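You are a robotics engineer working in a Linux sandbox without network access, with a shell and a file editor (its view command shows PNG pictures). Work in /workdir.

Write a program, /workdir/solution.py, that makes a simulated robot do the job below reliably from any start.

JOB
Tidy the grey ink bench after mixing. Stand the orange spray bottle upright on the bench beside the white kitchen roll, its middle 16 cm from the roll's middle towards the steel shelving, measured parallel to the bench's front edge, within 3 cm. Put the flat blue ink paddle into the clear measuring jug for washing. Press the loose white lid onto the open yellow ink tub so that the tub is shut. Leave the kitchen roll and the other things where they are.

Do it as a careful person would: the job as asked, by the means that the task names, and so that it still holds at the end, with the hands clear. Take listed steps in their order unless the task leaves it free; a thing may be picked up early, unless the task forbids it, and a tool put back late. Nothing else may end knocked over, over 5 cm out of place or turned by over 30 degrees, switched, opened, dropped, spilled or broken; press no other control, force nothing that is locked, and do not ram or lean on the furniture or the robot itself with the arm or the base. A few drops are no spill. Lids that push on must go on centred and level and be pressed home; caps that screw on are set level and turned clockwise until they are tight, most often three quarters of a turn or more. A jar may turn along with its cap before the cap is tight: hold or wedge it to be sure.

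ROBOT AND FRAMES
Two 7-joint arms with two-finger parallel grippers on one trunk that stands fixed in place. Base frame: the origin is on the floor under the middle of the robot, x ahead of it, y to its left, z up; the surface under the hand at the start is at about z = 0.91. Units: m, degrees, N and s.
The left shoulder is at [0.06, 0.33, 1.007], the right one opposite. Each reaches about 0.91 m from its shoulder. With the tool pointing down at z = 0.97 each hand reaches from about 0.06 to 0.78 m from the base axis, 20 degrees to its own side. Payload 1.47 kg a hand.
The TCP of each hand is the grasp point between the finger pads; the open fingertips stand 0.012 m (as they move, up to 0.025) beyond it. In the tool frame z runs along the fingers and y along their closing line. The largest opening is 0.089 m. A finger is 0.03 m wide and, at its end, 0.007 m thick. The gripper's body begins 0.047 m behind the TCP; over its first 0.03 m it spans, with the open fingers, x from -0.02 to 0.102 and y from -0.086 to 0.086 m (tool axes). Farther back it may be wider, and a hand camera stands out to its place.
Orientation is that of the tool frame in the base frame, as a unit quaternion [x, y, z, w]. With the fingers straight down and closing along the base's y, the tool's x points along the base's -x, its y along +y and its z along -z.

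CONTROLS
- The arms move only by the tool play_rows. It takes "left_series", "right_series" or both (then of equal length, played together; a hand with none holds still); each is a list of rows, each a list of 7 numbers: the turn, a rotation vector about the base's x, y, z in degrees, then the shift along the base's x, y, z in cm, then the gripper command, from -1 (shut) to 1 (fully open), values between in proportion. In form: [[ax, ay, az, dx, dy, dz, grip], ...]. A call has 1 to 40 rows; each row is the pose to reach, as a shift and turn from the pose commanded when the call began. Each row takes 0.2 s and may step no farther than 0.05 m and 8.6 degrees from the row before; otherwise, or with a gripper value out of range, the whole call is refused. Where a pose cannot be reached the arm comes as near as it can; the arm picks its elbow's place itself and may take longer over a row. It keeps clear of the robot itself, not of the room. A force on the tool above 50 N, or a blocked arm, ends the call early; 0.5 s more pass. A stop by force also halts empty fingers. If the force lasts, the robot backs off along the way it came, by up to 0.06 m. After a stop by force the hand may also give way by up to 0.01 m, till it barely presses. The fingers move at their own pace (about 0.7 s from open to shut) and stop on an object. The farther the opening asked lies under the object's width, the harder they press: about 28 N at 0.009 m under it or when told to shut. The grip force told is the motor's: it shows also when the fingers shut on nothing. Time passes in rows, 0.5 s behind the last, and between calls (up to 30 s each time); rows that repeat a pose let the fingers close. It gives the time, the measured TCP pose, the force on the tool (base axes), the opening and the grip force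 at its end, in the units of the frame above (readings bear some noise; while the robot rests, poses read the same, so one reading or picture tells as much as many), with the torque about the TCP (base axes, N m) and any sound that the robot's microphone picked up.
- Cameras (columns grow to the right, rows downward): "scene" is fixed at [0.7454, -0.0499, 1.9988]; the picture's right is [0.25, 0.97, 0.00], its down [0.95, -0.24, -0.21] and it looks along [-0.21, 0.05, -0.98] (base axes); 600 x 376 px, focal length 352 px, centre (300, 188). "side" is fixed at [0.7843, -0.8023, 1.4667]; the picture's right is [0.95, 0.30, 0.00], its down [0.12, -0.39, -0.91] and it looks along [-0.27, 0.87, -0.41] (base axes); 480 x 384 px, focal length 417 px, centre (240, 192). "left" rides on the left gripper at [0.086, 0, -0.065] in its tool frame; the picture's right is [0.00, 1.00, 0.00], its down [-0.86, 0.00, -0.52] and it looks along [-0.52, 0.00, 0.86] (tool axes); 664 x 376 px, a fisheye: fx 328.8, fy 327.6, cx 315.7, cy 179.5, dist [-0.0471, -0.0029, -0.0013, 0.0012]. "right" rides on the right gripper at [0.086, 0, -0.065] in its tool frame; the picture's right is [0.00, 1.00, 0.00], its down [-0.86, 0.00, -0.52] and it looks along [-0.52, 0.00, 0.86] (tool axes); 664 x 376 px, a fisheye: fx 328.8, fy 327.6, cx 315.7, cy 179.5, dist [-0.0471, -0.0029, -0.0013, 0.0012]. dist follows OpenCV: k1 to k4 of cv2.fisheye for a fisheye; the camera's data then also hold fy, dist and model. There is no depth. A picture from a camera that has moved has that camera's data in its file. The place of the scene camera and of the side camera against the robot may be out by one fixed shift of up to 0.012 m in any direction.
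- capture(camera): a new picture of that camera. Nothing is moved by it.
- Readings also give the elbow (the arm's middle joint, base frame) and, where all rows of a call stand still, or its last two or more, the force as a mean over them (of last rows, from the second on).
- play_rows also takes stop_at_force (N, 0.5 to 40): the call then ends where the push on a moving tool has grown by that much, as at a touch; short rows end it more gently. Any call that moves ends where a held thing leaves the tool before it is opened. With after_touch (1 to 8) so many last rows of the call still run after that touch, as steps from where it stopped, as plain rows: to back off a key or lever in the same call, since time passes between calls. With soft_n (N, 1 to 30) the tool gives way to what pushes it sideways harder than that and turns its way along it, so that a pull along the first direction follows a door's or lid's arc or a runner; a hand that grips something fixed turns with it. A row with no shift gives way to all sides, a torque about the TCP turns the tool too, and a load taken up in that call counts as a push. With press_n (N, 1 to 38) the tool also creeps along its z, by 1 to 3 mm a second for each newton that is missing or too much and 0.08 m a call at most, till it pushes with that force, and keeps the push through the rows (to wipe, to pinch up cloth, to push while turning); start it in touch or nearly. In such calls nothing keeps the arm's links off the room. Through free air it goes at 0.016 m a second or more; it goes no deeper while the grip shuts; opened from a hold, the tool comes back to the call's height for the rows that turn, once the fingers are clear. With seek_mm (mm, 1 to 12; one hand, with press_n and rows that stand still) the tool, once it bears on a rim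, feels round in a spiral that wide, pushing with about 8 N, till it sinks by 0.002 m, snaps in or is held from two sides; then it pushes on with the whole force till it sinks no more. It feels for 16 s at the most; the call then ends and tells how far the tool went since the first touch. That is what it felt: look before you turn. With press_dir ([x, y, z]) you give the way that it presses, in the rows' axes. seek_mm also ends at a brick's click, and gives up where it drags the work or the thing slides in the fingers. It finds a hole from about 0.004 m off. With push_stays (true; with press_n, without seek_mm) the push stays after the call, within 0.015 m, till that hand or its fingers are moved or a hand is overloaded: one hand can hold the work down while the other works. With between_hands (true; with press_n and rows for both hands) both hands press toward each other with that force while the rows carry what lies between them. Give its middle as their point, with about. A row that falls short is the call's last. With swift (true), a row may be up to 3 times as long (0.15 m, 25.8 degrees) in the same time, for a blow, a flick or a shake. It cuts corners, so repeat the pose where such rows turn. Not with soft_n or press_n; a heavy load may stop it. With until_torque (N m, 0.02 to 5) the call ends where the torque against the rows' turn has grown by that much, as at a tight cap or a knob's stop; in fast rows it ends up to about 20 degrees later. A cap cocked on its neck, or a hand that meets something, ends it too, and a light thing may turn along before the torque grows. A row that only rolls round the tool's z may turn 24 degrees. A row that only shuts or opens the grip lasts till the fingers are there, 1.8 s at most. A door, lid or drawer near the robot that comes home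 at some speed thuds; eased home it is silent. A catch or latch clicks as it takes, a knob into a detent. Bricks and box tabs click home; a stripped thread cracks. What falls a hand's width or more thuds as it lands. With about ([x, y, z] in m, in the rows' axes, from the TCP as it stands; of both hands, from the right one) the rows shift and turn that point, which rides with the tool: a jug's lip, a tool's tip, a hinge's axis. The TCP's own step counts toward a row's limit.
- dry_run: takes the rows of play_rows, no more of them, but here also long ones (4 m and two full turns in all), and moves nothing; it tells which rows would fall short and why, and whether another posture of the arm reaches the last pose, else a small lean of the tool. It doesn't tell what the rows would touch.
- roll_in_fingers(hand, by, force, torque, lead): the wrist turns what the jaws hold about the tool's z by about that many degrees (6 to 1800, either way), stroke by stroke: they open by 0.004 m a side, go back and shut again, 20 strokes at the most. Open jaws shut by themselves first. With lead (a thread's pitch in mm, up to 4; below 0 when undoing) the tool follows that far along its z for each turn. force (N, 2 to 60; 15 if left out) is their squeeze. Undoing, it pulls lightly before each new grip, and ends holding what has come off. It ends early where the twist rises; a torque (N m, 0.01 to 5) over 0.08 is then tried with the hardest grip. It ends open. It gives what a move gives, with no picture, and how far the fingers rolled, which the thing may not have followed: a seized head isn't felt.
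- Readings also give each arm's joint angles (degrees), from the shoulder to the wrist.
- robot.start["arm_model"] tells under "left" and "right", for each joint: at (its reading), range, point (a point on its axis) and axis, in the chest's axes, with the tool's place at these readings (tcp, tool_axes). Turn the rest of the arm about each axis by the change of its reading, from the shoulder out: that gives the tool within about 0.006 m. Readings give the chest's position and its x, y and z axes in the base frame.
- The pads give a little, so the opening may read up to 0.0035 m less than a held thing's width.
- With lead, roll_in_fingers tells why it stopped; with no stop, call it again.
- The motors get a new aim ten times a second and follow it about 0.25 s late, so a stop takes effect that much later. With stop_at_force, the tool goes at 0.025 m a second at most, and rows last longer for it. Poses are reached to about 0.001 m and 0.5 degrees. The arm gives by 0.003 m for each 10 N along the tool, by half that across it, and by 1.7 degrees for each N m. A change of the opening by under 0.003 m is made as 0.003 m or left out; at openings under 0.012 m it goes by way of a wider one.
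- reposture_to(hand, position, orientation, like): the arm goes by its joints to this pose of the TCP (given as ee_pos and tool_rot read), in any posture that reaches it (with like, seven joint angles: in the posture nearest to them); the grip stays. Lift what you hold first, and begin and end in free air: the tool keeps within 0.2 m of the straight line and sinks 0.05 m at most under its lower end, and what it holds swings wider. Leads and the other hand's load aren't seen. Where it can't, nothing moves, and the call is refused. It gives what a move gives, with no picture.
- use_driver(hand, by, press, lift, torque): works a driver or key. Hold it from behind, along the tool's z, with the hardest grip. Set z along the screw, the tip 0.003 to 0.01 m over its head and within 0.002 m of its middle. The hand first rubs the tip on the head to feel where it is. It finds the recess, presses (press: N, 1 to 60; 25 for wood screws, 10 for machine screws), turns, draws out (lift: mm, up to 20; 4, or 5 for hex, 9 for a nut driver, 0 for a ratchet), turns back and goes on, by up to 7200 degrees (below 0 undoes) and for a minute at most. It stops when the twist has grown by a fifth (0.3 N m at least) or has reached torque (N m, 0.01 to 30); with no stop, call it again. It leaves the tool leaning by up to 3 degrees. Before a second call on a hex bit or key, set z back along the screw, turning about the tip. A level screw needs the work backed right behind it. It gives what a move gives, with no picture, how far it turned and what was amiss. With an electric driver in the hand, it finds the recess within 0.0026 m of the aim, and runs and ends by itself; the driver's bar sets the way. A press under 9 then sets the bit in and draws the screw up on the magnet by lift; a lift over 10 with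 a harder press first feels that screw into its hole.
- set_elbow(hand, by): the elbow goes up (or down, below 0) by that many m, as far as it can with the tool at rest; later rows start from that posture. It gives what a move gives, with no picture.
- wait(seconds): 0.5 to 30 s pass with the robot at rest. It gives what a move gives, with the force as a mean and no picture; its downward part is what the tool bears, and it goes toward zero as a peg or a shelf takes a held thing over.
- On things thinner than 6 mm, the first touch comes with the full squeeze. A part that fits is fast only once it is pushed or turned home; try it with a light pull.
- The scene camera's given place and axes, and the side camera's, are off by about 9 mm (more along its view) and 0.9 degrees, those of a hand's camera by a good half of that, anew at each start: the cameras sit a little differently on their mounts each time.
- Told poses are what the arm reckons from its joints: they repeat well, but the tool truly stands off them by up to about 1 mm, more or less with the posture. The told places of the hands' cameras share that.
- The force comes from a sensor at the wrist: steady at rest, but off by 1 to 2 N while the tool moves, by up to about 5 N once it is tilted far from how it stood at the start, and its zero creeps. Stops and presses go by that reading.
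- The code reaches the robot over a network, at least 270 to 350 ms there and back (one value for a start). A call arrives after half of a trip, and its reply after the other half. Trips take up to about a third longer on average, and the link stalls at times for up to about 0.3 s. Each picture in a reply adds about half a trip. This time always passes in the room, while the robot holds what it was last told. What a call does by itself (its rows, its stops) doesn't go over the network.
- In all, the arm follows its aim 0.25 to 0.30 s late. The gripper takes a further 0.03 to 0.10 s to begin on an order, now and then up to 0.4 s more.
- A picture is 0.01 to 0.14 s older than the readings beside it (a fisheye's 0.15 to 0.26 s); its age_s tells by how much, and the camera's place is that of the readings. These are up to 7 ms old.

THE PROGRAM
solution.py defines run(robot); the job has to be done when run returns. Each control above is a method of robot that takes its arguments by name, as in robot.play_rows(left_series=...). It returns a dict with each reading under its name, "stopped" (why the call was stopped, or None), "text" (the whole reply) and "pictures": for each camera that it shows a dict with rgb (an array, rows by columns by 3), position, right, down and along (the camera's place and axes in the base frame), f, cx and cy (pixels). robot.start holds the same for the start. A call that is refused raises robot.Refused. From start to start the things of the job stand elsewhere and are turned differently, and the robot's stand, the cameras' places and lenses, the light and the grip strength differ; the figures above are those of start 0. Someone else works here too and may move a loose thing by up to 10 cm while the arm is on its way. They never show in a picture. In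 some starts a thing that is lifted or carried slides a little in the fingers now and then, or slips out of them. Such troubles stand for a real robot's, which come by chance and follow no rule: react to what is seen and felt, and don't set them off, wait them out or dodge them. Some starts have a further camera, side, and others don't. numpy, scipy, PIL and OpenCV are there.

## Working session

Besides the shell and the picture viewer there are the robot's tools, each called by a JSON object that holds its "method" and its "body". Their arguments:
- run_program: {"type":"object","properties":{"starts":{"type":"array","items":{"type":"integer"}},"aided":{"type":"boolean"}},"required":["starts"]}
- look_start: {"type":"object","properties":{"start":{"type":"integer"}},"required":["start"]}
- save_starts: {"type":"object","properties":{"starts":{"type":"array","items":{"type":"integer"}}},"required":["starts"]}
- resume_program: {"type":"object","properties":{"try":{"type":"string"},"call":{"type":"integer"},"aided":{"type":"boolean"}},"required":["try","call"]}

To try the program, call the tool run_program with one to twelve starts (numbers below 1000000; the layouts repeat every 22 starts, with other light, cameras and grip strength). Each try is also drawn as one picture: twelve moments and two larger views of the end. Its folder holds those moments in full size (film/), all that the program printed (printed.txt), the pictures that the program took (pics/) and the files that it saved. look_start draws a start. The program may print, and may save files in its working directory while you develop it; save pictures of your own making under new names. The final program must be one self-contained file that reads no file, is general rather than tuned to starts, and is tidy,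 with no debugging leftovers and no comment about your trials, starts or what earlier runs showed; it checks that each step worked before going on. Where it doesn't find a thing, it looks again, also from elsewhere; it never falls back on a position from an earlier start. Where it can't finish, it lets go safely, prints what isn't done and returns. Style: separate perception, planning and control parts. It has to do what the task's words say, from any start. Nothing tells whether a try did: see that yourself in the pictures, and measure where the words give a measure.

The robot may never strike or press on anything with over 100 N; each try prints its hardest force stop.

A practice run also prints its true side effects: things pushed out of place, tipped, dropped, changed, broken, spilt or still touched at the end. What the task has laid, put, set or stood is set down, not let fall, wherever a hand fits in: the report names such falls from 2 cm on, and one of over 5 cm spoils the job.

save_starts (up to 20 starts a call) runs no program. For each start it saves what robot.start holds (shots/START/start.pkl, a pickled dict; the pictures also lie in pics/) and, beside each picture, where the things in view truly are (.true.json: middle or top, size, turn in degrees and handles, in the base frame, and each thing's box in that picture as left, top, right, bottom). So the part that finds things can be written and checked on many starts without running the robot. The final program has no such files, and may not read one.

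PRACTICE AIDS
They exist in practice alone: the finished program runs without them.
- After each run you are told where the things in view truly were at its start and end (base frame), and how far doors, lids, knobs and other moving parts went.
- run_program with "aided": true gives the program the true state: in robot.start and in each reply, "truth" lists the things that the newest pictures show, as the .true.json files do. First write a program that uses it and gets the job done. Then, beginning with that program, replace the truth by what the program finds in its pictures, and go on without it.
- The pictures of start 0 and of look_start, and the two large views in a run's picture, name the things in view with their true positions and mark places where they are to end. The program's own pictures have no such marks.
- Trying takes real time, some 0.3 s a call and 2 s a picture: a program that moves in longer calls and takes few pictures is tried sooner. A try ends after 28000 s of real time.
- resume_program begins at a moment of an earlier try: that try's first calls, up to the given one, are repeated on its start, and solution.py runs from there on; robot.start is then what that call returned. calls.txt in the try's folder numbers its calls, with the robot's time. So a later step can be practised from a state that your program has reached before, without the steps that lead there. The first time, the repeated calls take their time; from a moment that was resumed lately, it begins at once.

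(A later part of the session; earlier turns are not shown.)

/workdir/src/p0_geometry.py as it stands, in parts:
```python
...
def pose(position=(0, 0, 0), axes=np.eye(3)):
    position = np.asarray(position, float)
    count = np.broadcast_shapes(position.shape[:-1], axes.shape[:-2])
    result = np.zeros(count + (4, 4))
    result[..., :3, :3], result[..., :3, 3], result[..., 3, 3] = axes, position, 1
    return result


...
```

{"method": "run_program", "body": {"starts": [0,1,2,3], "aided": true}}

```text
start 0: the program ran to its end; ended at 793 s after 313 calls; force stops 0; side effects: none; picture: runs/014_start0/film.png
truly, at the start (base frame, m): small spray bottle middle [0.826, -0.002, 0.932], turned 105.0 degrees; ink bench worktop top [0.638, 0.05, 0.91], turned -90.0 degrees; blue ink paddle middle [0.363, 0.08, 0.916], turned 90.0 degrees; measuring jug middle [0.717, -0.242, 0.982], turned 179.0 degrees; yellow ink tub middle [0.391, -0.145, 0.964], turned -159.0 degrees; yellow ink tub lid middle [0.478, 0.07, 0.915], turned 90.0 degrees; sponge middle [0.55, -0.37, 0.926]; scrubbing brush middle [0.637, -0.014, 0.952], turned 89.0 degrees; mixing cup middle [0.45, -0.5, 0.955], turned 90.0 degrees; kitchen roll middle [0.652, 0.391, 1.025], turned 90.0 degrees
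truly, at the end (base frame, m): small spray bottle middle [0.657, 0.228, 1.022], turned 133.0 degrees; ink bench worktop top [0.638, 0.05, 0.91], turned -90.0 degrees; blue ink paddle middle [0.76, -0.242, 1.019], turned 178.0 degrees; measuring jug middle [0.717, -0.242, 0.982], turned 179.0 degrees; yellow ink tub middle [0.392, -0.144, 0.964], turned -159.0 degrees; mixing cup middle [0.45, -0.5, 0.955], turned 90.0 degrees
truly, parts that move: kitchen scale tare button slides from 0 (shut) to 2 (open) mm: -0 at the start, -0 to -0 on the way, -0 at the end; small spray bottle trigger turns from 0 (shut) to 20 (open) degrees: -0 at the start, -0 to -0 on the way, -0 at the end; top ink bench drawer slides from 0 (shut) to 475 (open) mm: 0 at the start, 0 to 0 on the way, 0 at the end; second ink bench drawer slides from 0 (shut) to 475 (open) mm: 0 at the start, 0 to 0 on the way, 0 at the end; left ink bench cupboard door turns from 0 (shut) to 94 (open) degrees: 0 at the start, 0 to 0 on the way, 0 at the end
Setback: neither hand can take the bottle.
Setback: neither hand can take the bottle.
Setback: neither hand can take the bottle.
Setback: the paddle has slipped out of the fingers.
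Setback: the paddle has slipped out of the fingers.
The bench is tidy.

start 1: the program ran to its end; ended at 770 s after 313 calls; force stops 0; side effects: none; picture: runs/014_start1/film.png
truly, at the start (base frame, m): small spray bottle middle [0.867, 0.133, 0.932], turned 91.0 degrees; ink bench worktop top [0.688, 0.05, 0.91], turned -90.0 degrees; blue ink paddle middle [0.435, 0.203, 0.916], turned 90.0 degrees; measuring jug middle [0.885, -0.122, 0.982], turned -101.0 degrees; yellow ink tub middle [0.5, -0.159, 0.964], turned -59.0 degrees; yellow ink tub lid middle [0.55, 0.193, 0.915], turned 90.0 degrees
truly, at the end (base frame, m): small spray bottle middle [0.687, 0.294, 1.022], turned 153.0 degrees; ink bench worktop top [0.688, 0.05, 0.91], turned -90.0 degrees; blue ink paddle middle [0.871, -0.09, 1.02], turned -44.0 degrees; measuring jug middle [0.887, -0.123, 0.982], turned -102.0 degrees; yellow ink tub middle [0.501, -0.158, 0.964], turned -59.0 degrees
truly, parts that move: small spray bottle trigger turns from 0 (shut) to 20 (open) degrees: -0 at the start, -0 to -0 on the way, -0 at the end; top ink bench drawer slides from 0 (shut) to 475 (open) mm: 0 at the start, 0 to 0 on the way, 0 at the end; kitchen scale tare button slides from 0 (shut) to 2 (open) mm: -0 at the start, -0 to -0 on the way, -0 at the end; left ink bench cupboard door turns from 0 (shut) to 94 (open) degrees: 0 at the start, 0 to 0 on the way, 0 at the end; second ink bench drawer slides from 0 (shut) to 475 (open) mm: 0 at the start, 0 to 0 on the way, 0 at the end
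Setback: the bottle has slipped out of the fingers.
Setback: the bottle has slipped out of the fingers.
Setback: the paddle did not come to rest as planned.
Setback: there is nowhere to put the paddle as it is held.
Setback: there is nowhere to put the paddle as it is held.
Setback: there is nowhere to put the paddle as it is held.
Setback: there is nowhere to put the paddle as it is held.
Setback: there is nowhere to put the paddle as it is held.
Setback: there is nowhere to put the paddle as it is held.
Setback: there is nowhere to put the paddle as it is held.
Setback: the paddle is not where it was.
The bench is tidy.

start 2: the program ran to its end; ended at 1177 s after 548 calls; force stops 0; side effects: none; picture: runs/014_start2/film.png
truly, at the start (base frame, m): small spray bottle middle [0.767, 0.215, 0.932], turned 91.0 degrees; ink bench worktop top [0.588, 0.1, 0.91], turned -90.0 degrees; blue ink paddle middle [0.335, 0.285, 0.916], turned 90.0 degrees; measuring jug middle [0.544, -0.081, 0.982], turned -50.0 degrees; yellow ink tub middle [0.365, -0.076, 0.964], turned 89.0 degrees; yellow ink tub lid middle [0.45, 0.275, 0.915], turned 90.0 degrees; sponge middle [0.5, -0.32, 0.926]
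truly, at the end (base frame, m): small spray bottle middle [0.599, 0.351, 1.022], turned 89.0 degrees; ink bench worktop top [0.588, 0.1, 0.91], turned -90.0 degrees; blue ink paddle middle [0.56, -0.069, 1.021], turned -180.0 degrees; measuring jug middle [0.544, -0.081, 0.982], turned -50.0 degrees; yellow ink tub middle [0.366, -0.075, 0.964], turned 89.0 degrees; mixing cup middle [0.4, -0.45, 0.955], turned 90.0 degrees; small spray bottle trigger middle [0.599, 0.321, 1.09], turned to -0.0 degrees (shut 0.0, open 20.0)
truly, parts that move: kitchen scale tare button slides from 0 (shut) to 2 (open) mm: -0 at the start, -0 to -0 on the way, -0 at the end; small spray bottle trigger turns from 0 (shut) to 20 (open) degrees: -0 at the start, -0 to -0 on the way, -0 at the end
Setback: the paddle did not come to rest as planned.
Setback: the paddle did not come to rest as planned.
Setback: the paddle did not come to rest as planned.
Setback: the paddle did not come to rest as planned.
Setback: the paddle did not come to rest as planned.
Setback: the paddle did not come to rest as planned.
Setback: the paddle did not come to rest as planned.
Setback: the paddle did not come to rest as planned.
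Setback: a move was cut short: stopped in row 3 (left hand): the held thing left the tool; the commanded pose is now the measured one.
Setback: the paddle did not come to rest as planned.
Setback: the paddle did not come to rest as planned.
Setback: the paddle did not come to rest as planned.
Setback: the paddle did not come to rest as planned.
Setback: the paddle did not come to rest as planned.
Setback: the paddle did not come to rest as planned.
Setback: the paddle did not come to rest as planned.
Setback: the paddle did not come to rest as planned.
Setback: the paddle did not come to rest as planned.
The bench is tidy.

start 3: the program ran to its end; ended at 566 s after 232 calls; force stops 0; side effects: none; picture: runs/014_start3/film.png
truly, at the start (base frame, m): small spray bottle middle [0.817, 0.127, 0.932], turned 91.0 degrees; ink bench worktop top [0.638, 0.05, 0.91], turned -90.0 degrees; blue ink paddle middle [0.385, 0.197, 0.916], turned 90.0 degrees; measuring jug middle [0.622, -0.2, 0.982], turned 168.0 degrees; yellow ink tub middle [0.531, 0.041, 0.964], turned -92.0 degrees; yellow ink tub lid middle [0.5, 0.187, 0.915], turned 90.0 degrees
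truly, at the end (base frame, m): small spray bottle middle [0.63, 0.364, 1.022], turned 161.0 degrees; ink bench worktop top [0.638, 0.05, 0.91], turned -90.0 degrees; blue ink paddle middle [0.617, -0.222, 1.02], turned 44.0 degrees; measuring jug middle [0.622, -0.2, 0.982], turned 168.0 degrees; yellow ink tub middle [0.531, 0.041, 0.964], turned -92.0 degrees; mixing cup middle [0.45, -0.5, 0.955], turned 90.0 degrees
truly, parts that move: kitchen scale tare button slides from 0 (shut) to 2 (open) mm: -0 at the start, -0 to -0 on the way, -0 at the end; small spray bottle trigger turns from 0 (shut) to 20 (open) degrees: -0 at the start, -0 to -0 on the way, -0 at the end; top ink bench drawer slides from 0 (shut) to 475 (open) mm: 0 at the start, 0 to 0 on the way, 0 at the end; second ink bench drawer slides from 0 (shut) to 475 (open) mm: 0 at the start, 0 to 0 on the way, 0 at the end; third ink bench drawer slides from 0 (shut) to 475 (open) mm: 0 at the start, 0 to 0 on the way, 0 at the end; left ink bench cupboard door turns from 0 (shut) to 94 (open) degrees: 0 at the start, 0 to 0 on the way, 0 at the end
Setback: the paddle is no longer before the fingers.
The bench is tidy.
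```

```bash
cd /workdir; cut -c1-210 runs/014_start0/log.txt
```

```text
  0    0.0  tour 
 20   64.3  find -> bottle err[2.2, 2.3, 0.0](age0) paddle err[0.6, -0.1, 0.9](age0) brush err[-1.6, 0.8, 0.0](age3) tub err[0.9, -0.2, -0.5](age0) roll err[-0.6, 0.4, 0.0](age4) lid err[-0.1, 0.5, -0.2](age3) 
 20   64.3  pick bottle
 20   64.3   plan SETBACK neither hand can take the bottle
 20   64.3   pick SETBACK neither hand can take the bottle
 20   64.3  relocate bottle
 22   64.3   review -> ([bottle], []) {bot: 0.86} [0.0s]
 26   98.0   review -> ([], []) {bot: 0.93} [0.1s]
 26   98.0   measure -> bottle True 0.92 (0.717 -0.021 0.946) yaw14 el-7 err[1.1, 2.6, 2.8](age0) [0.1s]
 27  105.5  pick bottle
 27  105.5   plan SETBACK neither hand can take the bottle
 27  105.5   pick SETBACK neither hand can take the bottle
 27  105.5  relocate bottle
 29  105.5   review -> ([], []) {bot: 0.85} [0.0s]
 33  122.8   review -> ([], []) {bot: 0.92} [0.1s]
 33  122.8   measure -> bottle True 0.93 (0.717 -0.021 0.946) yaw14 el-6 err[1.0, 2.7, 2.5](age0) [0.1s]
 34  129.9  pick bottle
 34  129.9   plan SETBACK neither hand can take the bottle
 34  129.9   pick SETBACK neither hand can take the bottle
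 34  129.9  relocate bottle
 36  129.9   review -> ([], []) {bot: 0.88} [0.0s]
 40  145.5   review -> ([], []) {bot: 0.97} [0.1s]
 40  145.5   measure -> bottle True 0.97 (0.718 -0.023 0.944) yaw15 el-6 err[1.7, 1.2, 1.3](age0) [0.1s]
 41  152.9  pick bottle
 41  152.9   plan -> right c22.8 (0.085 0.000 0.000) tilt35.0 cam+1 [2.0s]
 46  162.1   review -> ([], []) {bot: 0.93, pad: 0.88, bru: 0.82, tub: 0.72, rol: 0.79, lid: 0.87, jug: 0.39} [0.3s]
 46  162.1   measure -> bottle True 0.93 (0.718 -0.023 0.944) yaw15 el-6 err[2.3, 1.2, 0.8](age0) [0.1s]
 48  166.9   measure -> bottle True 1.0 (0.717 -0.023 0.943) yaw15 el-5 err[1.0, 0.6, 0.7](age0) [0.0s]
 50  169.8   measure -> bottle True 1.0 (0.717 -0.024 0.943) yaw15 el-6 err[0.9, 0.2, 0.7](age0) [0.0s]
 51  172.2   grip -> right 0.0789 [0.0s]
 52  175.4  place 
 55  175.4   grasp_seen -> bottle (0.084 -0.001 -0.001) tilt34.1 cam+1 was (0.085 -0.000 0.000) tilt34.9 cam+1 cert 0.96 err[1.5, 0.9, 0.6](age0) w0.0789 true tilt 95 [0.1s]
 61  188.8   review -> ([], []) {pad: 0.83, bru: 0.92, tub: 0.73, rol: 0.79, lid: 0.82, jug: 0.4} [0.2s]
 61  188.8   grasp_seen -> bottle (0.084 -0.001 -0.006) tilt39.1 cam+1 was (0.084 -0.001 -0.001) tilt34.1 cam+1 cert 0.9 err[0.0, 0.2, -2.0](age0) w0.0789 true tilt 99 [0.1s]
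 61  188.8   lower (0.496 0.197 0.942) yaw110 el-5
 64  196.4       ! play_rows {'stopped': "stopped in row 10 (right hand): the force on the tool changed by as much as was asked; the commanded pose now lies on the row's line, as far along as "}
 64  199.3    touch -> True dz -1.2 F[ 0.9  0.1 -2.5] [32, 44, 26, 71, 14, 50, -70] [0.0s]
 67  199.3    grasp_seen -> bottle (0.084 -0.001 -0.004) tilt37.5 cam+1 was (0.084 -0.001 -0.006) tilt39.1 cam+1 cert 0.96 err[0.3, 0.5, -0.4](age0) w0.0789 true tilt 94 [0.1s]
 69  206.0  relocate bottle
 72  213.4   review -> ([], []) {bot: 0.86} [0.0s]
 76  226.3   review -> ([], []) {bot: 0.95} [0.1s]
 76  226.3   measure -> bottle True 0.95 (0.492 0.196 0.939) yaw110 el-4 err[-1.9, -0.1, -1.4](age0) [0.0s]
 77  233.6  pick bottle
 77  233.6   plan -> left c3.5 (0.085 0.000 0.000) tilt-35.0 cam-1 [4.3s]
 82  243.3   review -> ([], []) {bot: 0.96, pad: 0.85, bru: 0.8, tub: 0.79, rol: 0.68, lid: 0.86, jug: 0.38} [0.3s]
 82  243.3   measure -> bottle True 0.95 (0.492 0.197 0.941) yaw110 el-4 err[-2.5, 0.5, -0.1](age0) [0.1s]
 84  248.0   measure -> bottle True 1.0 (0.492 0.199 0.944) yaw111 el-6 err[-3.4, 1.7, -0.3](age0) [0.0s]
 86  250.8   measure -> bottle True 1.0 (0.492 0.199 0.944) yaw111 el-6 err[-3.4, 1.8, -0.3](age0) [0.0s]
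 87  253.4   grip -> left 0.0796 [0.0s]
 88  255.9  place 
 91  255.9   grasp_seen -> bottle (0.085 0.001 -0.001) tilt-34.7 cam-1 was (0.085 0.000 -0.000) tilt-34.8 cam-1 cert 0.98 err[-4.0, 1.5, -0.5](age0) w0.0796 true tilt 95 [0.1s]
 96  266.5   review -> ([], []) {pad: 0.78, bru: 0.8, tub: 0.79, rol: 0.6, lid: 0.85, jug: 0.36} [1.0s]
 96  266.5   grasp_seen -> bottle (0.084 0.001 0.000) tilt-35.2 cam-1 was (0.085 0.001 -0.001) tilt-34.7 cam-1 cert 0.85 err[-2.6, 1.5, 3.4](age0) w0.0796 true tilt 1 [0.1s]
 96  266.5   lower (0.649 0.234 0.910) yaw-135 el90
 99  273.6       ! play_rows {'stopped': "stopped in row 6 (left hand): the force on the tool changed by as much as was asked; the commanded pose now lies on the row's line, as far along as th"}
 99  275.6    touch -> True dz 3.9 F[-1.4  0.  -3. ] [23, 12, 0, 112, -68, 54, -70] [0.0s]
102  275.6    grasp_seen -> bottle (0.085 0.001 0.001) tilt-35.2 cam-1 was (0.084 0.001 0.000) tilt-35.2 cam-1 cert 0.8 err[-2.7, 0.4, 3.0](age0) w0.0796 true tilt 0 [0.1s]
104  282.2  relocate bottle
107  289.9   review -> ([], []) {bot: 0.93} [0.1s]
111  302.6   review -> ([], []) {bot: 0.83} [0.1s]
111  302.6   measure -> bottle True 0.86 (0.651 0.237 0.911) yaw-81 el89 err[-0.9, 2.0, 1.4](age0) [0.1s]
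112  308.6  pick paddle
112  308.6   plan -> right c12.0 (-0.086 -0.000 0.024) tilt10.0 cam+1 [4.1s]
118  321.2   review -> ([], []) {bot: 0.85, pad: 0.93, bru: 0.76, tub: 0.69, rol: 0.79, lid: 0.91, jug: 0.39} [0.3s]
118  321.2   measure -> paddle True 0.93 (0.364 0.081 0.917) yaw90 el-1 err[1.1, 1.2, 0.6](age0) [0.0s]
120  325.9   measure -> paddle True 1.0 (0.365 0.082 0.916) yaw90 el-1 err[1.5, 2.3, 0.4](age0) [0.0s]
122  328.9   measure -> paddle True 1.0 (0.365 0.083 0.916) yaw90 el-1 err[1.6, 2.6, 0.1](age0) [0.0s]
123  330.9   grip -> right 0.0219 [0.0s]
124  333.2  place 
127  333.2   grasp_seen -> paddle (-0.087 -0.000 0.024) tilt9.7 cam+1 was (-0.087 -0.000 0.024) tilt9.7 cam+1 cert 0.84 err[-0.0, 12.8, 70.5](age0) w0.0145 true tilt 0 [1.0s]
128  333.2      ! play_rows {'stopped': 'stopped in row 1 (right hand): the held thing left the tool; the commanded pose is now the measured one'}
128  336.8      joints off by 95 right [35, -10, 8, 122, 10, 63, -51] [14, 23, -4, 60, -25, 50, -147]
128  336.8   place SETBACK a move was cut short: stopped in row 1 (right hand): the held thing left the tool; the commanded pose is now the measured one
129  340.9  tour 
149  399.6  review -> ([], []) {bot: 0.83, bru: 0.68, tub: 0.85, rol: 0.9, lid: 0.88, jug: 0.43} [0.6s]
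149  399.6  find -> paddle err[0.4, -0.7, 0.5](age0) [1.7s]
149  399.6  pick paddle
149  399.6   plan -> left c19.7 (-0.078 0.000 0.024) tilt-10.0 cam+1 [3.8s]
155  416.8   review -> ([], []) {bot: 0.9, pad: 0.88, bru: 0.7, tub: 0.79, rol: 0.68, lid: 0.9, jug: 0.4} [0.3s]
155  416.8   measure -> paddle True 0.88 (0.365 0.072 0.915) yaw91 el-1 err[0.5, 1.8, -0.9](age0) [0.1s]
157  421.7   measure -> paddle True 1.0 (0.365 0.072 0.915) yaw91 el-1 err[0.5, 2.2, -1.0](age0) [0.0s]
159  424.6   measure -> paddle True 1.0 (0.365 0.072 0.915) yaw91 el-1 err[0.2, 2.4, -1.2](age0) [0.0s]
160  426.7   grip -> left 0.0219 [0.0s]
161  429.0  place 
164  429.0   grasp_seen -> paddle (-0.075 0.001 0.025) tilt-10.0 cam+1 was (-0.077 -0.000 0.024) tilt-10.0 cam+1 cert 0.97 err[0.5, 0.3, -1.7](age0) w0.0219 true tilt 0 [0.1s]
169  436.2   review -> ([], []) {bot: 0.85, bru: 0.82, tub: 0.79, rol: 0.67, lid: 0.82, jug: 0.37} [0.2s]
169  436.2   grasp_seen -> paddle (-0.075 0.002 0.026) tilt-9.9 cam+1 was (-0.075 0.001 0.025) tilt-10.0 cam+1 cert 1.0 err[0.2, 0.1, -2.3](age0) w0.0219 true tilt 2 [0.0s]
169  436.2   lower (0.453 0.347 0.916) yaw88 el0
172  443.4       ! play_rows {'stopped': "stopped in row 8 (left hand): the force on the tool changed by as much as was asked; the commanded pose now lies on the row's line, as far along as th"}
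172  445.9    touch -> True dz 0.8 F[ 0.4 -0.3  0.9] [9, -15, -5, 138, 10, 54, 86] [0.0s]
175  445.9    grasp_seen -> paddle (-0.074 0.001 0.025) tilt-9.9 cam+1 was (-0.075 0.002 0.026) tilt-9.9 cam+1 cert 0.99 err[0.4, -0.9, -2.0](age0) w0.0219 true tilt 2 [0.1s]
177  453.0  relocate paddle
180  460.7   review -> ([], []) {pad: 0.98} [0.0s]
184  477.7   review -> ([], []) {pad: 0.94} [0.1s]
184  477.7   measure -> paddle True 0.93 (0.453 0.347 0.916) yaw88 el-1 err[-0.3, -0.3, -0.5](age0) [0.1s]
185  484.8  pick paddle
185  484.8   plan -> right c3.0 (-0.089 -0.000 0.024) tilt15.0 cam-1 [3.6s]
191  498.6   review -> ([], []) {bot: 0.89, pad: 0.95, bru: 0.89, tub: 0.75, rol: 0.79, lid: 0.83, jug: 0.41} [0.3s]
191  498.6   measure -> paddle True 0.94 (0.453 0.347 0.915) yaw88 el-1 err[0.1, -0.3, -0.6](age0) [0.0s]
193  503.6   measure -> paddle True 0.93 (0.453 0.349 0.913) yaw88 el-0 err[0.0, 2.1, -3.0](age0) [0.0s]
195  506.5   measure -> paddle True 0.93 (0.453 0.350 0.913) yaw88 el-0 err[-0.3, 3.4, -3.0](age0) [0.0s]
196  508.5   grip -> right 0.0224 [0.0s]
197  508.5      ! play_rows {'stopped': 'stopped in row 7 (right hand): the held thing left the tool; the commanded pose is now the measured one'}
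197  510.5  place 
198  510.5      ! play_rows {'right hand out of reach, approached as far as the arm can': 'row 7 (row 7: the arm is stretched; short by 0.006 m and 0.0 degrees)'}
198  513.8   place SETBACK the paddle has slipped out of the fingers
198  513.8  tour 
200  526.4      joints off by 12 right [38, -49, -14, 114, -28, 75, 22] [50, -52, -17, 113, -36, 80, 28]
218  574.4  review -> ([], []) {bot: 0.82, bru: 0.69, tub: 0.84, rol: 0.9, lid: 0.89, jug: 0.43} [0.7s]
218  574.4  find -> paddle err[0.1, 0.6, -0.2](age0) [1.8s]
218  574.4  pick paddle
218  574.4   plan -> right c3.1 (-0.089 -0.000 0.024) tilt15.0 cam-1 [4.3s]
224  591.9   review -> ([], []) {bot: 0.87, pad: 0.95, bru: 0.91, tub: 0.75, rol: 0.79, lid: 0.82, jug: 0.4} [0.3s]
224  591.9   measure -> paddle True 0.95 (0.452 0.344 0.915) yaw88 el-1 err[0.5, -0.2, -0.6](age0) [0.0s]
226  596.7   measure -> paddle True 0.94 (0.451 0.347 0.913) yaw88 el-0 err[0.1, 2.5, -2.8](age0) [0.0s]
228  599.7   measure -> paddle True 0.93 (0.451 0.348 0.913) yaw88 el-0 err[-0.2, 3.5, -3.0](age0) [0.0s]
229  601.8   grip -> right 0.0219 [0.0s]
230  604.2  place 
233  604.2   grasp_seen -> paddle (-0.088 -0.001 0.022) tilt15.9 cam-1 was (-0.090 -0.000 0.025) tilt15.0 cam-1 cert 0.97 err[0.1, 0.6, -1.8](age0) w0.0219 true tilt 0 [0.1s]
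238  615.2   review -> ([], []) {bot: 0.82, bru: 0.85, tub: 0.77, rol: 0.78, lid: 0.87, jug: 0.35} [0.2s]
238  615.2   grasp_seen -> paddle (-0.087 -0.000 0.021) tilt18.7 cam-1 was (-0.088 -0.001 0.022) tilt15.9 cam-1 cert 0.93 err[0.8, -0.7, 0.3](age0) w0.0219 true tilt 64 [0.1s]
238  615.2   lower (0.763 -0.243 1.028) yaw180 el-63
241  629.3    touch -> False dz -0.7 F[1.1 0.8 3.2] [16, 21, -10, 86, -6, 30, 13] [0.0s]
244  629.3    grasp_seen -> paddle (-0.083 -0.002 0.018) tilt20.2 cam-1 was (-0.087 -0.000 0.021) tilt18.7 cam-1 cert 0.85 err[1.9, -2.4, 5.0](age0) w0.0219 true tilt 62 [0.8s]
246  636.9  relocate paddle
249  642.3   review -> ([paddle], []) {pad: 0.84} [0.0s]
253  654.9   review -> ([], []) {pad: 0.94} [0.1s]
253  654.9   measure -> paddle True 0.94 (0.762 -0.243 1.019) yaw178 el-55 err[1.7, -1.0, -0.2](age0) [0.0s]
254  661.0  clamp -> (0.478 0.071 0.910) yaw105 el0 (0.392 -0.145 0.910) yaw90 el0 [0.2s]
254  661.0  bring 
262  679.5   review -> ([], []) {bot: 0.87, pad: 0.84, bru: 0.68, tub: 0.76, rol: 0.66, lid: 0.9, jug: 0.37} [0.3s]
262  679.5   measure -> lid True 0.9 (0.478 0.070 0.910) yaw0 el0 err[-0.3, -0.3, -0.2](age0) [0.0s]
266  687.6   measure -> lid True 0.68 (0.475 0.069 0.910) yaw0 el0 err[-3.3, -1.2, -0.2](age0) [0.0s]
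268  691.9   carry -> (0.475 0.068 0.910) yaw105 el0 r0.0763 sq3.3 dz-0.7 Fz 0.1 -0.1 [0.0s]
269  693.0   carry -> (0.475 0.069 0.910) yaw105 el0 r0.0760 sq5.7 dz-0.1 Fz -0.1 0.6 [0.0s]
270  694.1   carry -> (0.476 0.069 0.910) yaw105 el0 r0.0757 sq9.3 dz-0.4 Fz 0.6 1.3 [0.0s]
270  694.1   deliver 
271  697.2    carry -> (0.476 0.068 1.034) yaw105 el0 r0.0757 sq11.0 dz1.5 Fz -0.6 -0.4 [0.0s]
272  701.4    carry -> (0.392 -0.144 1.035) yaw89 el-0 r0.0754 sq14.3 dz-2.2 Fz -0.6 0.0 [0.0s]
273  702.6    carry -> (0.391 -0.146 1.035) yaw90 el-0 r0.0755 sq12.1 dz0.6 Fz 0.0 -0.2 [0.0s]
277  702.6    measure -> tub True 0.69 (0.391 -0.145 0.910) yaw0 el0 err[0.5, 0.3, -0.5](age0) [0.1s]
278  706.5    carry -> (0.392 -0.144 1.022) yaw90 el0 r0.0755 sq13.0 dz0.7 Fz 0.0 -0.1 [0.0s]
279  707.6    carry -> (0.391 -0.145 1.021) yaw90 el0 r0.0755 sq12.8 dz-0.6 Fz -0.1 -0.1 [0.0s]
280  709.6    carry -> (0.391 -0.145 1.014) yaw90 el-0 r0.0753 sq10.6 dz-0.2 Fz -0.1 0.3 [0.0s]
281  711.3   carry -> (0.389 -0.145 1.015) yaw90 el0 r0.0866 sq0.1 dz1.7 Fz 0.1 -0.1 [0.0s]
282  713.4  relocate lid
286  727.4   review -> ([], []) {lid: 0.69} [0.0s]
290  740.3   review -> ([], []) {lid: 0.81} [0.0s]
290  740.3   measure -> lid True 0.81 (0.390 -0.144 1.015) yaw90 el0 err[-0.8, 1.0, 2.8](age0) [0.0s]
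291  746.4  press 
292  747.9   grip -> right 0.0000 [0.0s]
297  753.3   review -> ([], []) {bot: 0.83, pad: 0.72, bru: 0.84, rol: 0.79, lid: 0.8, jug: 0.35} [1.0s]
299  759.5      ! play_rows {'stopped': "stopped in row 11 (right hand): the force on the tool changed by as much as was asked; the commanded pose now lies on the row's line, as far along as "}
299  762.6   touch -> True dz -2.3 F[ 0.16 -0.28  0.65] [41, -20, -10, 123, -4, 76, -27] [0.0s]
300  762.6      ! play_rows {'heard': 'snap'}
300  764.6   press -> None [ 0.3911 -0.1436  1.0446] F[-4.06 -3.03 17.62] [0.0s]
301  766.5  relocate lid
304  771.9   review -> ([], []) {lid: 0.71} [0.0s]
308  784.9   review -> ([], []) {lid: 0.85} [0.0s]
308  784.9   measure -> lid True 0.85 (0.392 -0.145 1.012) yaw90 el0 err[0.3, -0.9, 0.8](age0) [0.0s]
313  790.9  review -> ([], []) {bot: 0.85, pad: 0.73, bru: 0.78, rol: 0.79, lid: 0.84, jug: 0.31} [1.0s]
313  790.9  END {'bottle': '(0.651 0.237 0.911) yaw-81 el89', 'roll': '(0.651 0.391 0.910) yaw0 el0', 'paddle': '(0.762 -0.243 1.019) yaw178 el-55', 'lid': '(0.392 -0.145 1.012) yaw90 el0'} cpu 75
```

View /workdir/runs/014_start0/film.png

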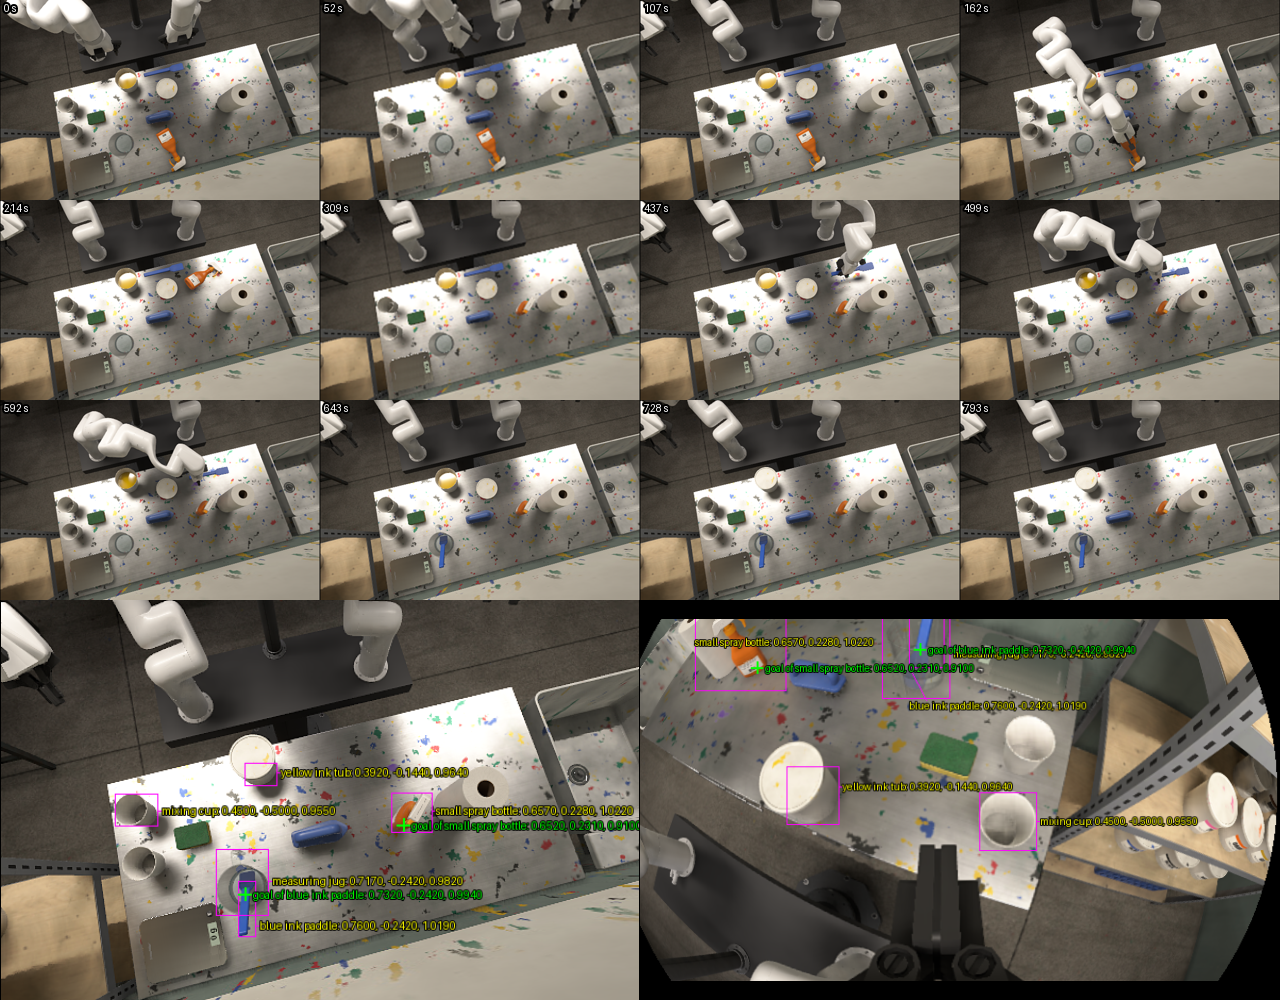

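```bash
cd /workdir; cat > dev/lg.sh <<'EOF'
#!/bin/sh
# compact log: lg.sh run [from to]
awk -v a=${2:-0} -v b=${3:-9999} '$1>=a && $1<=b' /workdir/runs/$1/log.txt | grep -v -e 'review -> (\[\], \[\])' -e 'changed by as much' -e ' relocate [a-z]*$' -e ' place $' | sed -E 's/^ *([0-9]+) +[0-9.]+ /\1/; s/\(age[0-9]*\)//g; s/\[[0-9.]+s\]//; s/ -> / /; s/; the commanded pose.*//; s/0\.([0-9]{3})/.\1/g; s/true tilt/tt/; s/grasp_seen/seen/; s/measure/m/; s/, /,/g' | cut -c1-${W:-170}
EOF
chmod +x dev/lg.sh; dev/lg.sh 014_start1 0 260
```

```text
0 tour 
20 find bottle err[1.6,1.9,0.2] paddle err[0.3,-0.3,-1.1] brush err[-3.0,-0.3,0.0] tub err[0.9,0.2,-0.5] roll err[-0.8,-1.0,0.0] lid err[-0.5,-1.1,-0.2] jug err[0.1,0.4,0
20 pick bottle
20  plan left c24.5 (.085 .000 .000) tilt35.0 cam+1 
25  m bottle True 0.86 (.755 .137 .941) yaw2 el-4 err[0.0,0.5,0.4] 
27  m bottle True 0.98 (.754 .137 .941) yaw1 el-4 err[-0.7,0.2,0.3] 
29  m bottle True 0.97 (.754 .137 .941) yaw1 el-4 err[-0.7,-0.3,0.2] 
30  grip left .0792 
34  seen bottle (.085 -.001 .000) tilt36.1 cam+1 was (.086 -.001 .000) tilt34.9 cam+1 cert 0.94 err[-0.3,0.3,-0.0] w.0789 tt 95 
39  seen bottle (.084 -.001 -.001) tilt35.8 cam+1 was (.085 -.001 .000) tilt36.1 cam+1 cert 0.93 err[1.0,0.2,-0.6] w.0789 tt 94 
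39  lower (.521 .050 .942) yaw-33 el-5
42   touch True dz -0.3 F[ 0.3  0.4 -3. ] [26,15,6,117,2,18,-4] 
45   seen bottle (.084 -.000 -.003) tilt37.1 cam+1 was (.084 -.001 -.001) tilt35.8 cam+1 cert 0.95 err[1.0,0.3,-1.8] w.0789 tt 95 
50  review ([bottle],[]) {bot: 0.9} 
54  m bottle True 0.96 (.523 .051 .940) yaw-33 el-4 err[1.7,1.0,-0.4] 
55 pick bottle
55  plan right c8.5 (.085 .000 .003) tilt-15.0 cam+1 
60  m bottle True 0.85 (.523 .051 .942) yaw-34 el-4 err[1.3,0.8,0.8] 
62  m bottle True 0.65 (.521 .053 .943) yaw-34 el-6 err[-0.1,2.0,-0.3] 
64  m bottle True 0.72 (.521 .052 .944) yaw-34 el-6 err[-0.1,1.3,0.1] 
65  grip right .0792 
69  seen bottle (.080 -.004 .005) tilt-18.2 cam+1 was (.084 -.001 .003) tilt-14.6 cam+1 cert 0.54 err[2.3,-2.3,4.9] w.0792 tt 95 
70     ! play_rows {'stopped': 'stopped in row 5 (right hand): the held thing left the tool
70     joints off by 134 right [20,46,4,42,25,100,56] [38,63,13,40,59,24,-78]
70  place SETBACK a move was cut short: stopped in row 5 (right hand): the held thing left the tool
71    ! play_rows {'right hand out of reach,approached as far as the arm can': 'row 4 (row 4: the arm is stretched; short by .009 m and 0.0 degrees)'}
71 tour 
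73     joints off by 23 right [-25,-47,10,114,19,72,-15] [-3,-46,1,115,2,69,-2]
91 find bottle err[3.0,-0.2,-1.4] 
91 pick bottle
91  plan left c21.5 (.085 .000 .000) tilt20.0 cam+1 
96  m bottle True 0.93 (.538 .064 .941) yaw-34 el-5 err[0.6,0.2,-1.2] 
98  m bottle True 0.99 (.537 .064 .942) yaw-34 el-5 err[-0.5,0.6,-0.9] 
100  m bottle True 0.97 (.538 .064 .942) yaw-34 el-5 err[0.8,0.1,-0.9] 
101  grip left .0792 
102     ! play_rows {'stopped': 'stopped in row 7 (left hand): the held thing left the tool
103     ! play_rows {'stopped': 'stopped in row 1 (left hand): the held thing left the tool
103  place SETBACK the bottle has slipped out of the fingers
103 tour 
123 find bottle err[3.4,-0.3,-0.3] 
123 pick bottle
123  plan right c16.1 (.085 .000 .003) tilt-5.0 cam+1 
129  m bottle True 0.91 (.545 .073 .942) yaw-35 el-4 err[1.9,1.9,0.6] 
131  m bottle True 0.74 (.545 .074 .941) yaw-35 el-5 err[0.8,2.2,-0.5] 
133  m bottle True 0.78 (.544 .073 .941) yaw-35 el-5 err[0.8,2.2,-0.8] 
134  grip right .0792 
138  seen bottle (.084 -.001 .003) tilt-4.3 cam+1 was (.085 .000 .002) tilt-4.8 cam+1 cert 0.88 err[1.0,2.0,-0.4] w.0792 tt 95 
144  seen bottle (.093 -.001 .005) tilt-2.3 cam+1 was (.084 -.001 .003) tilt-4.3 cam+1 cert 0.76 err[-0.5,0.1,0.8] w.0783 tt 1 
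144  lower (.678 .295 .910) yaw-120 el90
147   touch True dz -1.2 F[-0.8  0.8 -3. ] [37,64,15,44,111,25,-129] 
150   seen bottle (.091 -.001 .005) tilt-3.0 cam+1 was (.093 -.001 .005) tilt-2.3 cam+1 cert 0.82 err[0.1,1.2,0.1] w.0783 tt 2 
159  m bottle True 0.89 (.678 .298 .911) yaw-55 el89 err[-2.3,-0.5,1.8] 
160 pick paddle
160  plan left c3.6 (-.109 .000 .025) tilt25.0 cam-1 
166  m paddle True 0.97 (.435 .202 .916) yaw90 el-1 err[-0.3,-0.7,-0.4] 
168  m paddle True 0.99 (.434 .203 .915) yaw90 el-1 err[-0.7,0.2,-0.6] 
170  m paddle True 0.99 (.434 .209 .913) yaw90 el-1 err[-0.7,6.3,-2.7] 
171  grip left .0223 
175  seen paddle (-.107 .001 .025) tilt25.6 cam-1 was (-.115 .000 .029) tilt24.5 cam-1 cert 0.97 err[0.4,-1.9,-1.1] w.0223 tt 0 
180  seen paddle (-.108 -.002 .025) tilt26.6 cam-1 was (-.107 .001 .025) tilt25.6 cam-1 cert 0.82 err[-1.5,-2.5,1.7] w.0220 tt 116 
180  lower (.866 -.085 1.028) yaw-45 el-63
183   touch True dz -0.7 F[0.2 1.7 1.2] [-11,71,74,73,-8,-18,-54] 
186   seen paddle (-.042 -.014 .003) tilt36.5 cam-1 was (-.108 -.002 .025) tilt26.6 cam-1 cert None err[-26.8,20.6,60.4] w.0220 tt 116 
187   lower SETBACK the paddle did not come to rest as planned
187  place SETBACK the paddle did not come to rest as planned
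190  seen paddle (-.034 -.011 .000) tilt36.4 cam-1 was (-.042 -.014 .003) tilt36.5 cam-1 cert 0.54 err[-33.7,25.5,64.6] w.0220 tt 115 
190  place SETBACK there is nowhere to put the paddle as it is held
193  seen paddle (-.042 -.011 .000) tilt34.8 cam-1 was (-.034 -.011 .000) tilt36.4 cam-1 cert None err[-30.7,23.3,57.7] w.0220 tt 115 
193  place SETBACK there is nowhere to put the paddle as it is held
196  seen paddle (-.041 -.011 .001) tilt35.0 cam-1 was (-.042 -.011 .000) tilt34.8 cam-1 cert 0.48 err[-31.1,23.4,58.2] w.0220 tt 115 
196  place SETBACK there is nowhere to put the paddle as it is held
199  seen paddle (-.041 -.011 .001) tilt35.0 cam-1 was (-.041 -.011 .001) tilt35.0 cam-1 cert 0.67 err[-31.1,23.4,58.2] w.0220 tt 115 
199  place SETBACK there is nowhere to put the paddle as it is held
202  seen paddle (.005 -.032 .019) tilt26.7 cam-1 was (-.041 -.011 .001) tilt35.0 cam-1 cert 0.59 err[-24.1,30.2,107.9] w.0220 tt 115 
202  place SETBACK there is nowhere to put the paddle as it is held
205  seen paddle (.016 -.028 .018) tilt29.0 cam-1 was (.005 -.032 .019) tilt26.7 cam-1 cert 0.56 err[-30.0,37.9,117.5] w.0220 tt 115 
205  place SETBACK there is nowhere to put the paddle as it is held
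208  seen paddle (.017 -.017 .005) tilt41.0 cam-1 was (.016 -.028 .018) tilt29.0 cam-1 cert 0.6 err[-43.9,51.8,111.2] w.0220 tt 115 
208  place SETBACK there is nowhere to put the paddle as it is held
211  seen paddle (.019 -.016 .002) tilt38.6 cam-1 was (.017 -.017 .005) tilt41.0 cam-1 cert None err[-47.7,49.5,111.7] w.0220 tt 115 
211  place SETBACK there is nowhere to put the paddle as it is held
213 touch True dz 172.8 F[0.4 1.8 0.6] [-11,71,72,73,-11,-18,-51] 
216 clamp (.498 .162 .910) yaw105 el0 (.501 -.159 .910) yaw105 el0 
216 slide 
217  grip left .0000 
222  review ([],[paddle]) {bot: 0.9,pad: 0.53,bru: 0.71,tub: 0.79,rol: 0.8,lid: 0.86,jug: 0.26} 
224  touch True dz -0.4 F[-0.1  0.1  2.5] [-1,9,18,111,-3,61,-72] 
225  press None [.4976 .1622 .9436] F[1.2 1.  5.5] 
233  m lid True 0.92 (.505 .165 .910) yaw0 el0 err[2.2,0.7,-0.2] 
234 clamp (.505 .165 .910) yaw90 el0 (.501 -.159 .910) yaw90 el0 
234 bring 
242  review ([],[paddle]) {bot: 0.81,pad: 0.52,bru: 0.71,tub: 0.64,rol: 0.8,lid: 0.9,jug: 0.26} 
242  m lid True 0.9 (.504 .164 .910) yaw0 el0 err[0.8,0.3,-0.2] 
246  m lid True 0.68 (.504 .163 .910) yaw0 el0 err[0.6,-0.9,-0.2] 
248  carry (.504 .163 .910) yaw90 el0 r.0753 sq1.8 dz0.3 Fz -0.2 1.6 
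249  carry (.504 .163 .910) yaw90 el0 r.0753 sq5.0 dz0.1 Fz 0.3 0.9 
250  carry (.504 .163 .910) yaw90 el0 r.0751 sq9.1 dz0.2 Fz 0.5 2.0 
250  deliver 
251   carry (.505 .164 1.033) yaw90 el0 r.0750 sq10.6 dz2.3 Fz -0.2 -0.7 
252   carry (.501 -.160 1.035) yaw90 el-0 r.0753 sq12.9 dz-3.8 Fz -0.2 -0.4 
253   carry (.501 -.159 1.035) yaw90 el-0 r.0754 sq12.5 dz0.2 Fz -0.1 -0.7 
257   m tub True 0.62 (.501 -.159 .910) yaw0 el0 err[0.9,0.3,-0.5] 
258   carry (.500 -.159 1.021) yaw90 el0 r.0755 sq11.6 dz0.6 Fz -0.2 -0.6 
259   carry (.501 -.159 1.021) yaw90 el-0 r.0752 sq11.2 dz-0.1 Fz -0.2 -0.6 
260   carry (.501 -.159 1.016) yaw90 el-0 r.0754 sq12.6 dz0.6 Fz 3.1 2.4 
```

```bash
cd /workdir; dev/lg.sh 014_start2 0 200
```

```text
0 tour 
20 find bottle err[1.7,0.4,-0.2] paddle err[0.4,-1.6,-0.3] brush err[-1.9,-1.7,0.0] tub err[1.0,-2.0,-0.5] roll err[0.2,-1.6,0.0] lid err[0.0,-1.1,-0.2] jug err[0.3,-1.3,
20 pick bottle
20  plan left c28.2 (.085 .000 .003) tilt10.0 cam+1 
25  review ([],[roll]) {bot: 0.91,pad: 0.98,bru: 0.64,tub: 0.8,rol: 0.08,lid: 0.8,jug: 0.33} 
25  m bottle True 0.91 (.655 .219 .941) yaw1 el-5 err[0.1,-0.4,0.1] 
27  m bottle True 0.89 (.654 .218 .942) yaw2 el-5 err[-0.5,-0.6,0.3] 
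29  m bottle True 0.97 (.654 .218 .942) yaw2 el-5 err[-0.5,-0.5,0.3] 
30  grip left .0791 
34  seen bottle (.085 -.002 .004) tilt10.5 cam+1 was (.085 .000 .004) tilt10.1 cam+1 cert 0.84 err[-0.1,-1.1,0.1] w.0791 tt 95 
40  seen bottle (.083 .001 .003) tilt10.8 cam+1 was (.085 -.002 .004) tilt10.5 cam+1 cert 0.7 err[-1.4,-2.5,-1.2] w.0791 tt 95 
40  lower (.538 .108 .942) yaw-164 el-5
43   touch True dz 0.8 F[ 0.1 -0.1 -5.3] [15,9,18,111,-3,70,-128] 
46   seen bottle (.084 .000 .001) tilt8.5 cam+1 was (.083 .001 .003) tilt10.8 cam+1 cert 0.79 err[0.0,-1.3,-1.9] w.0791 tt 95 
51  review ([bottle],[]) {bot: 0.71} 
55  review ([bottle],[]) {bot: 0.83} 
55  m bottle True 0.82 (.537 .111 .945) yaw-163 el-7 err[-1.1,-2.8,-0.4] 
57 pick bottle
57  plan left c9.3 (.085 .000 .000) tilt-30.0 cam-1 
62  m bottle True 0.88 (.537 .110 .943) yaw-163 el-5 err[-1.3,-3.2,-0.2] 
64  m bottle True 1.0 (.537 .110 .943) yaw-163 el-6 err[-1.4,-3.2,-0.4] 
66  m bottle True 0.9 (.536 .110 .945) yaw-163 el-7 err[-1.8,-4.0,-0.6] 
67  grip left .0791 
71  seen bottle (.084 .000 -.001) tilt-27.0 cam-1 was (.085 .001 .000) tilt-28.8 cam-1 cert 0.85 err[-2.7,-3.2,-0.7] w.0791 tt 98 
77  review ([],[roll]) {pad: 0.98,bru: 0.76,tub: 0.79,rol: 0.38,lid: 0.84,jug: 0.39} 
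79   review ([],[roll]) {rol: 0.39} 
81   m roll True 0.78 (.598 .518 .910) yaw0 el0 err[0.0,-0.5,0.0] 
82  seen bottle (.084 -.000 -.001) tilt-25.8 cam-1 was (.084 .000 -.001) tilt-27.0 cam-1 cert 0.94 err[-0.2,1.5,3.1] w.0791 tt 1 
82  lower (.598 .360 .910) yaw180 el90
85   touch True dz 2.7 F[-0.3  0.7 -5. ] [-96,-5,88,152,-12,-37,-168] 
88   seen bottle (.083 .000 -.003) tilt-23.4 cam-1 was (.084 -.000 -.001) tilt-25.8 cam-1 cert 0.91 err[0.2,1.4,3.2] w.0791 tt 0 
93  review ([],[bottle]) {bot: 0.52} 
97  review ([bottle],[]) {bot: 0.71} 
97  m bottle True 0.73 (.604 .359 .912) yaw-164 el87 err[0.3,0.2,2.2] 
98 pick paddle
98  plan right c2.7 (-.107 .000 .025) tilt20.0 cam+1 
104  m paddle True 0.99 (.336 .285 .916) yaw90 el-2 err[0.7,-0.2,-0.5] 
106  m paddle True 0.98 (.336 .286 .915) yaw90 el-2 err[1.1,0.9,-0.6] 
108  m paddle True 0.98 (.336 .287 .915) yaw90 el-1 err[1.1,1.5,-0.8] 
109  grip right .0223 
113  seen paddle (-.103 .001 .030) tilt18.5 cam+1 was (-.107 -.001 .026) tilt19.9 cam+1 cert 0.96 err[0.8,-2.3,-1.7] w.0223 tt 0 
118  seen paddle (-.104 .000 .025) tilt20.0 cam+1 was (-.103 .001 .030) tilt18.5 cam+1 cert 0.94 err[0.7,-0.2,1.4] w.0223 tt 63 
118  lower (.564 -.079 1.028) yaw165 el-63
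121   touch True dz -0.8 F[-0.3 -0.1  0.2] [34,0,1,104,-41,55,-109] 
124   seen paddle (-.080 -.001 .024) tilt20.3 cam+1 was (-.104 .000 .025) tilt20.0 cam+1 cert 0.79 err[10.4,-3.5,22.5] w.0223 tt 61 
125   lower SETBACK the paddle did not come to rest as planned
125  place SETBACK the paddle did not come to rest as planned
128  seen paddle (-.100 -.000 .026) tilt19.5 cam+1 was (-.080 -.001 .024) tilt20.3 cam+1 cert 0.84 err[1.5,0.3,5.0] w.0221 tt 61 
133  seen paddle (-.101 -.001 .025) tilt19.7 cam+1 was (-.100 -.000 .026) tilt19.5 cam+1 cert 0.87 err[1.5,0.8,3.7] w.0221 tt 62 
133  lower (.565 -.071 1.028) yaw180 el-63
136   touch True dz 1.8 F[-0.3  0.1  0.3] [31,-2,3,107,-39,46,-122] 
139   seen paddle (-.065 .001 .024) tilt20.8 cam+1 was (-.101 -.001 .025) tilt19.7 cam+1 cert 0.45 err[18.8,0.4,35.5] w.0221 tt 62 
140   lower SETBACK the paddle did not come to rest as planned
140  place SETBACK the paddle did not come to rest as planned
143  seen paddle (-.100 .003 .025) tilt19.4 cam+1 was (-.065 .001 .024) tilt20.8 cam+1 cert 0.82 err[1.9,0.2,4.3] w.0221 tt 61 
148  seen paddle (-.102 -.000 .024) tilt19.6 cam+1 was (-.100 .003 .025) tilt19.4 cam+1 cert 0.86 err[1.2,0.1,3.4] w.0221 tt 62 
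148  lower (.564 -.079 1.028) yaw165 el-63
151   touch True dz 1.4 F[0.1 0.2 0.7] [31,0,5,103,-42,56,-109] 
154   seen paddle (-.064 -.001 .025) tilt19.8 cam+1 was (-.102 -.000 .024) tilt19.6 cam+1 cert 0.81 err[18.4,-4.7,37.0] w.0221 tt 61 
155   lower SETBACK the paddle did not come to rest as planned
155  place SETBACK the paddle did not come to rest as planned
158  seen paddle (-.100 -.001 .025) tilt19.2 cam+1 was (-.064 -.001 .025) tilt19.8 cam+1 cert 0.86 err[1.2,0.4,4.1] w.0221 tt 62 
163  seen paddle (-.101 -.001 .025) tilt19.3 cam+1 was (-.100 -.001 .025) tilt19.2 cam+1 cert 0.86 err[1.5,0.9,4.5] w.0221 tt 62 
163  lower (.565 -.071 1.028) yaw180 el-63
166   touch True dz 2.4 F[-0.5 -0.6  0.9] [28,-2,6,107,-39,48,-121] 
169   seen paddle (-.062 .001 .024) tilt20.7 cam+1 was (-.101 -.001 .025) tilt19.3 cam+1 cert 0.49 err[19.7,0.2,38.6] w.0221 tt 62 
170   lower SETBACK the paddle did not come to rest as planned
170  place SETBACK the paddle did not come to rest as planned
173  seen paddle (-.098 .002 .025) tilt19.3 cam+1 was (-.062 .001 .024) tilt20.7 cam+1 cert None err[2.9,0.0,5.3] w.0221 tt 62 
178  seen paddle (-.101 .000 .024) tilt19.5 cam+1 was (-.098 .002 .025) tilt19.3 cam+1 cert 0.86 err[1.8,0.5,3.9] w.0221 tt 62 
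178  lower (.564 -.079 1.028) yaw165 el-63
181   touch True dz 2.0 F[ 0.1 -0.1  0.5] [28,0,8,103,-42,56,-110] 
184   seen paddle (-.066 -.001 .025) tilt19.8 cam+1 was (-.101 .000 .024) tilt19.5 cam+1 cert 0.82 err[17.8,-4.6,34.1] w.0221 tt 61 
185   lower SETBACK the paddle did not come to rest as planned
185  place SETBACK the paddle did not come to rest as planned
188  seen paddle (-.100 -.001 .025) tilt19.5 cam+1 was (-.066 -.001 .025) tilt19.8 cam+1 cert 0.84 err[1.6,-0.1,5.6] w.0221 tt 62 
193  seen paddle (-.101 -.001 .025) tilt19.3 cam+1 was (-.100 -.001 .025) tilt19.5 cam+1 cert 0.85 err[1.3,0.4,3.9] w.0221 tt 62 
193  lower (.565 -.071 1.028) yaw180 el-63
196   touch True dz 2.3 F[-0.3  0.   0.4] [25,-2,9,107,-40,46,-121] 
199   seen paddle (-.062 -.000 .024) tilt20.4 cam+1 was (-.101 -.001 .025) tilt19.3 cam+1 cert 0.6 err[19.8,0.5,38.0] w.0221 tt 62 
200   lower SETBACK the paddle did not come to rest as planned
200  place SETBACK the paddle did not come to rest as planned
```

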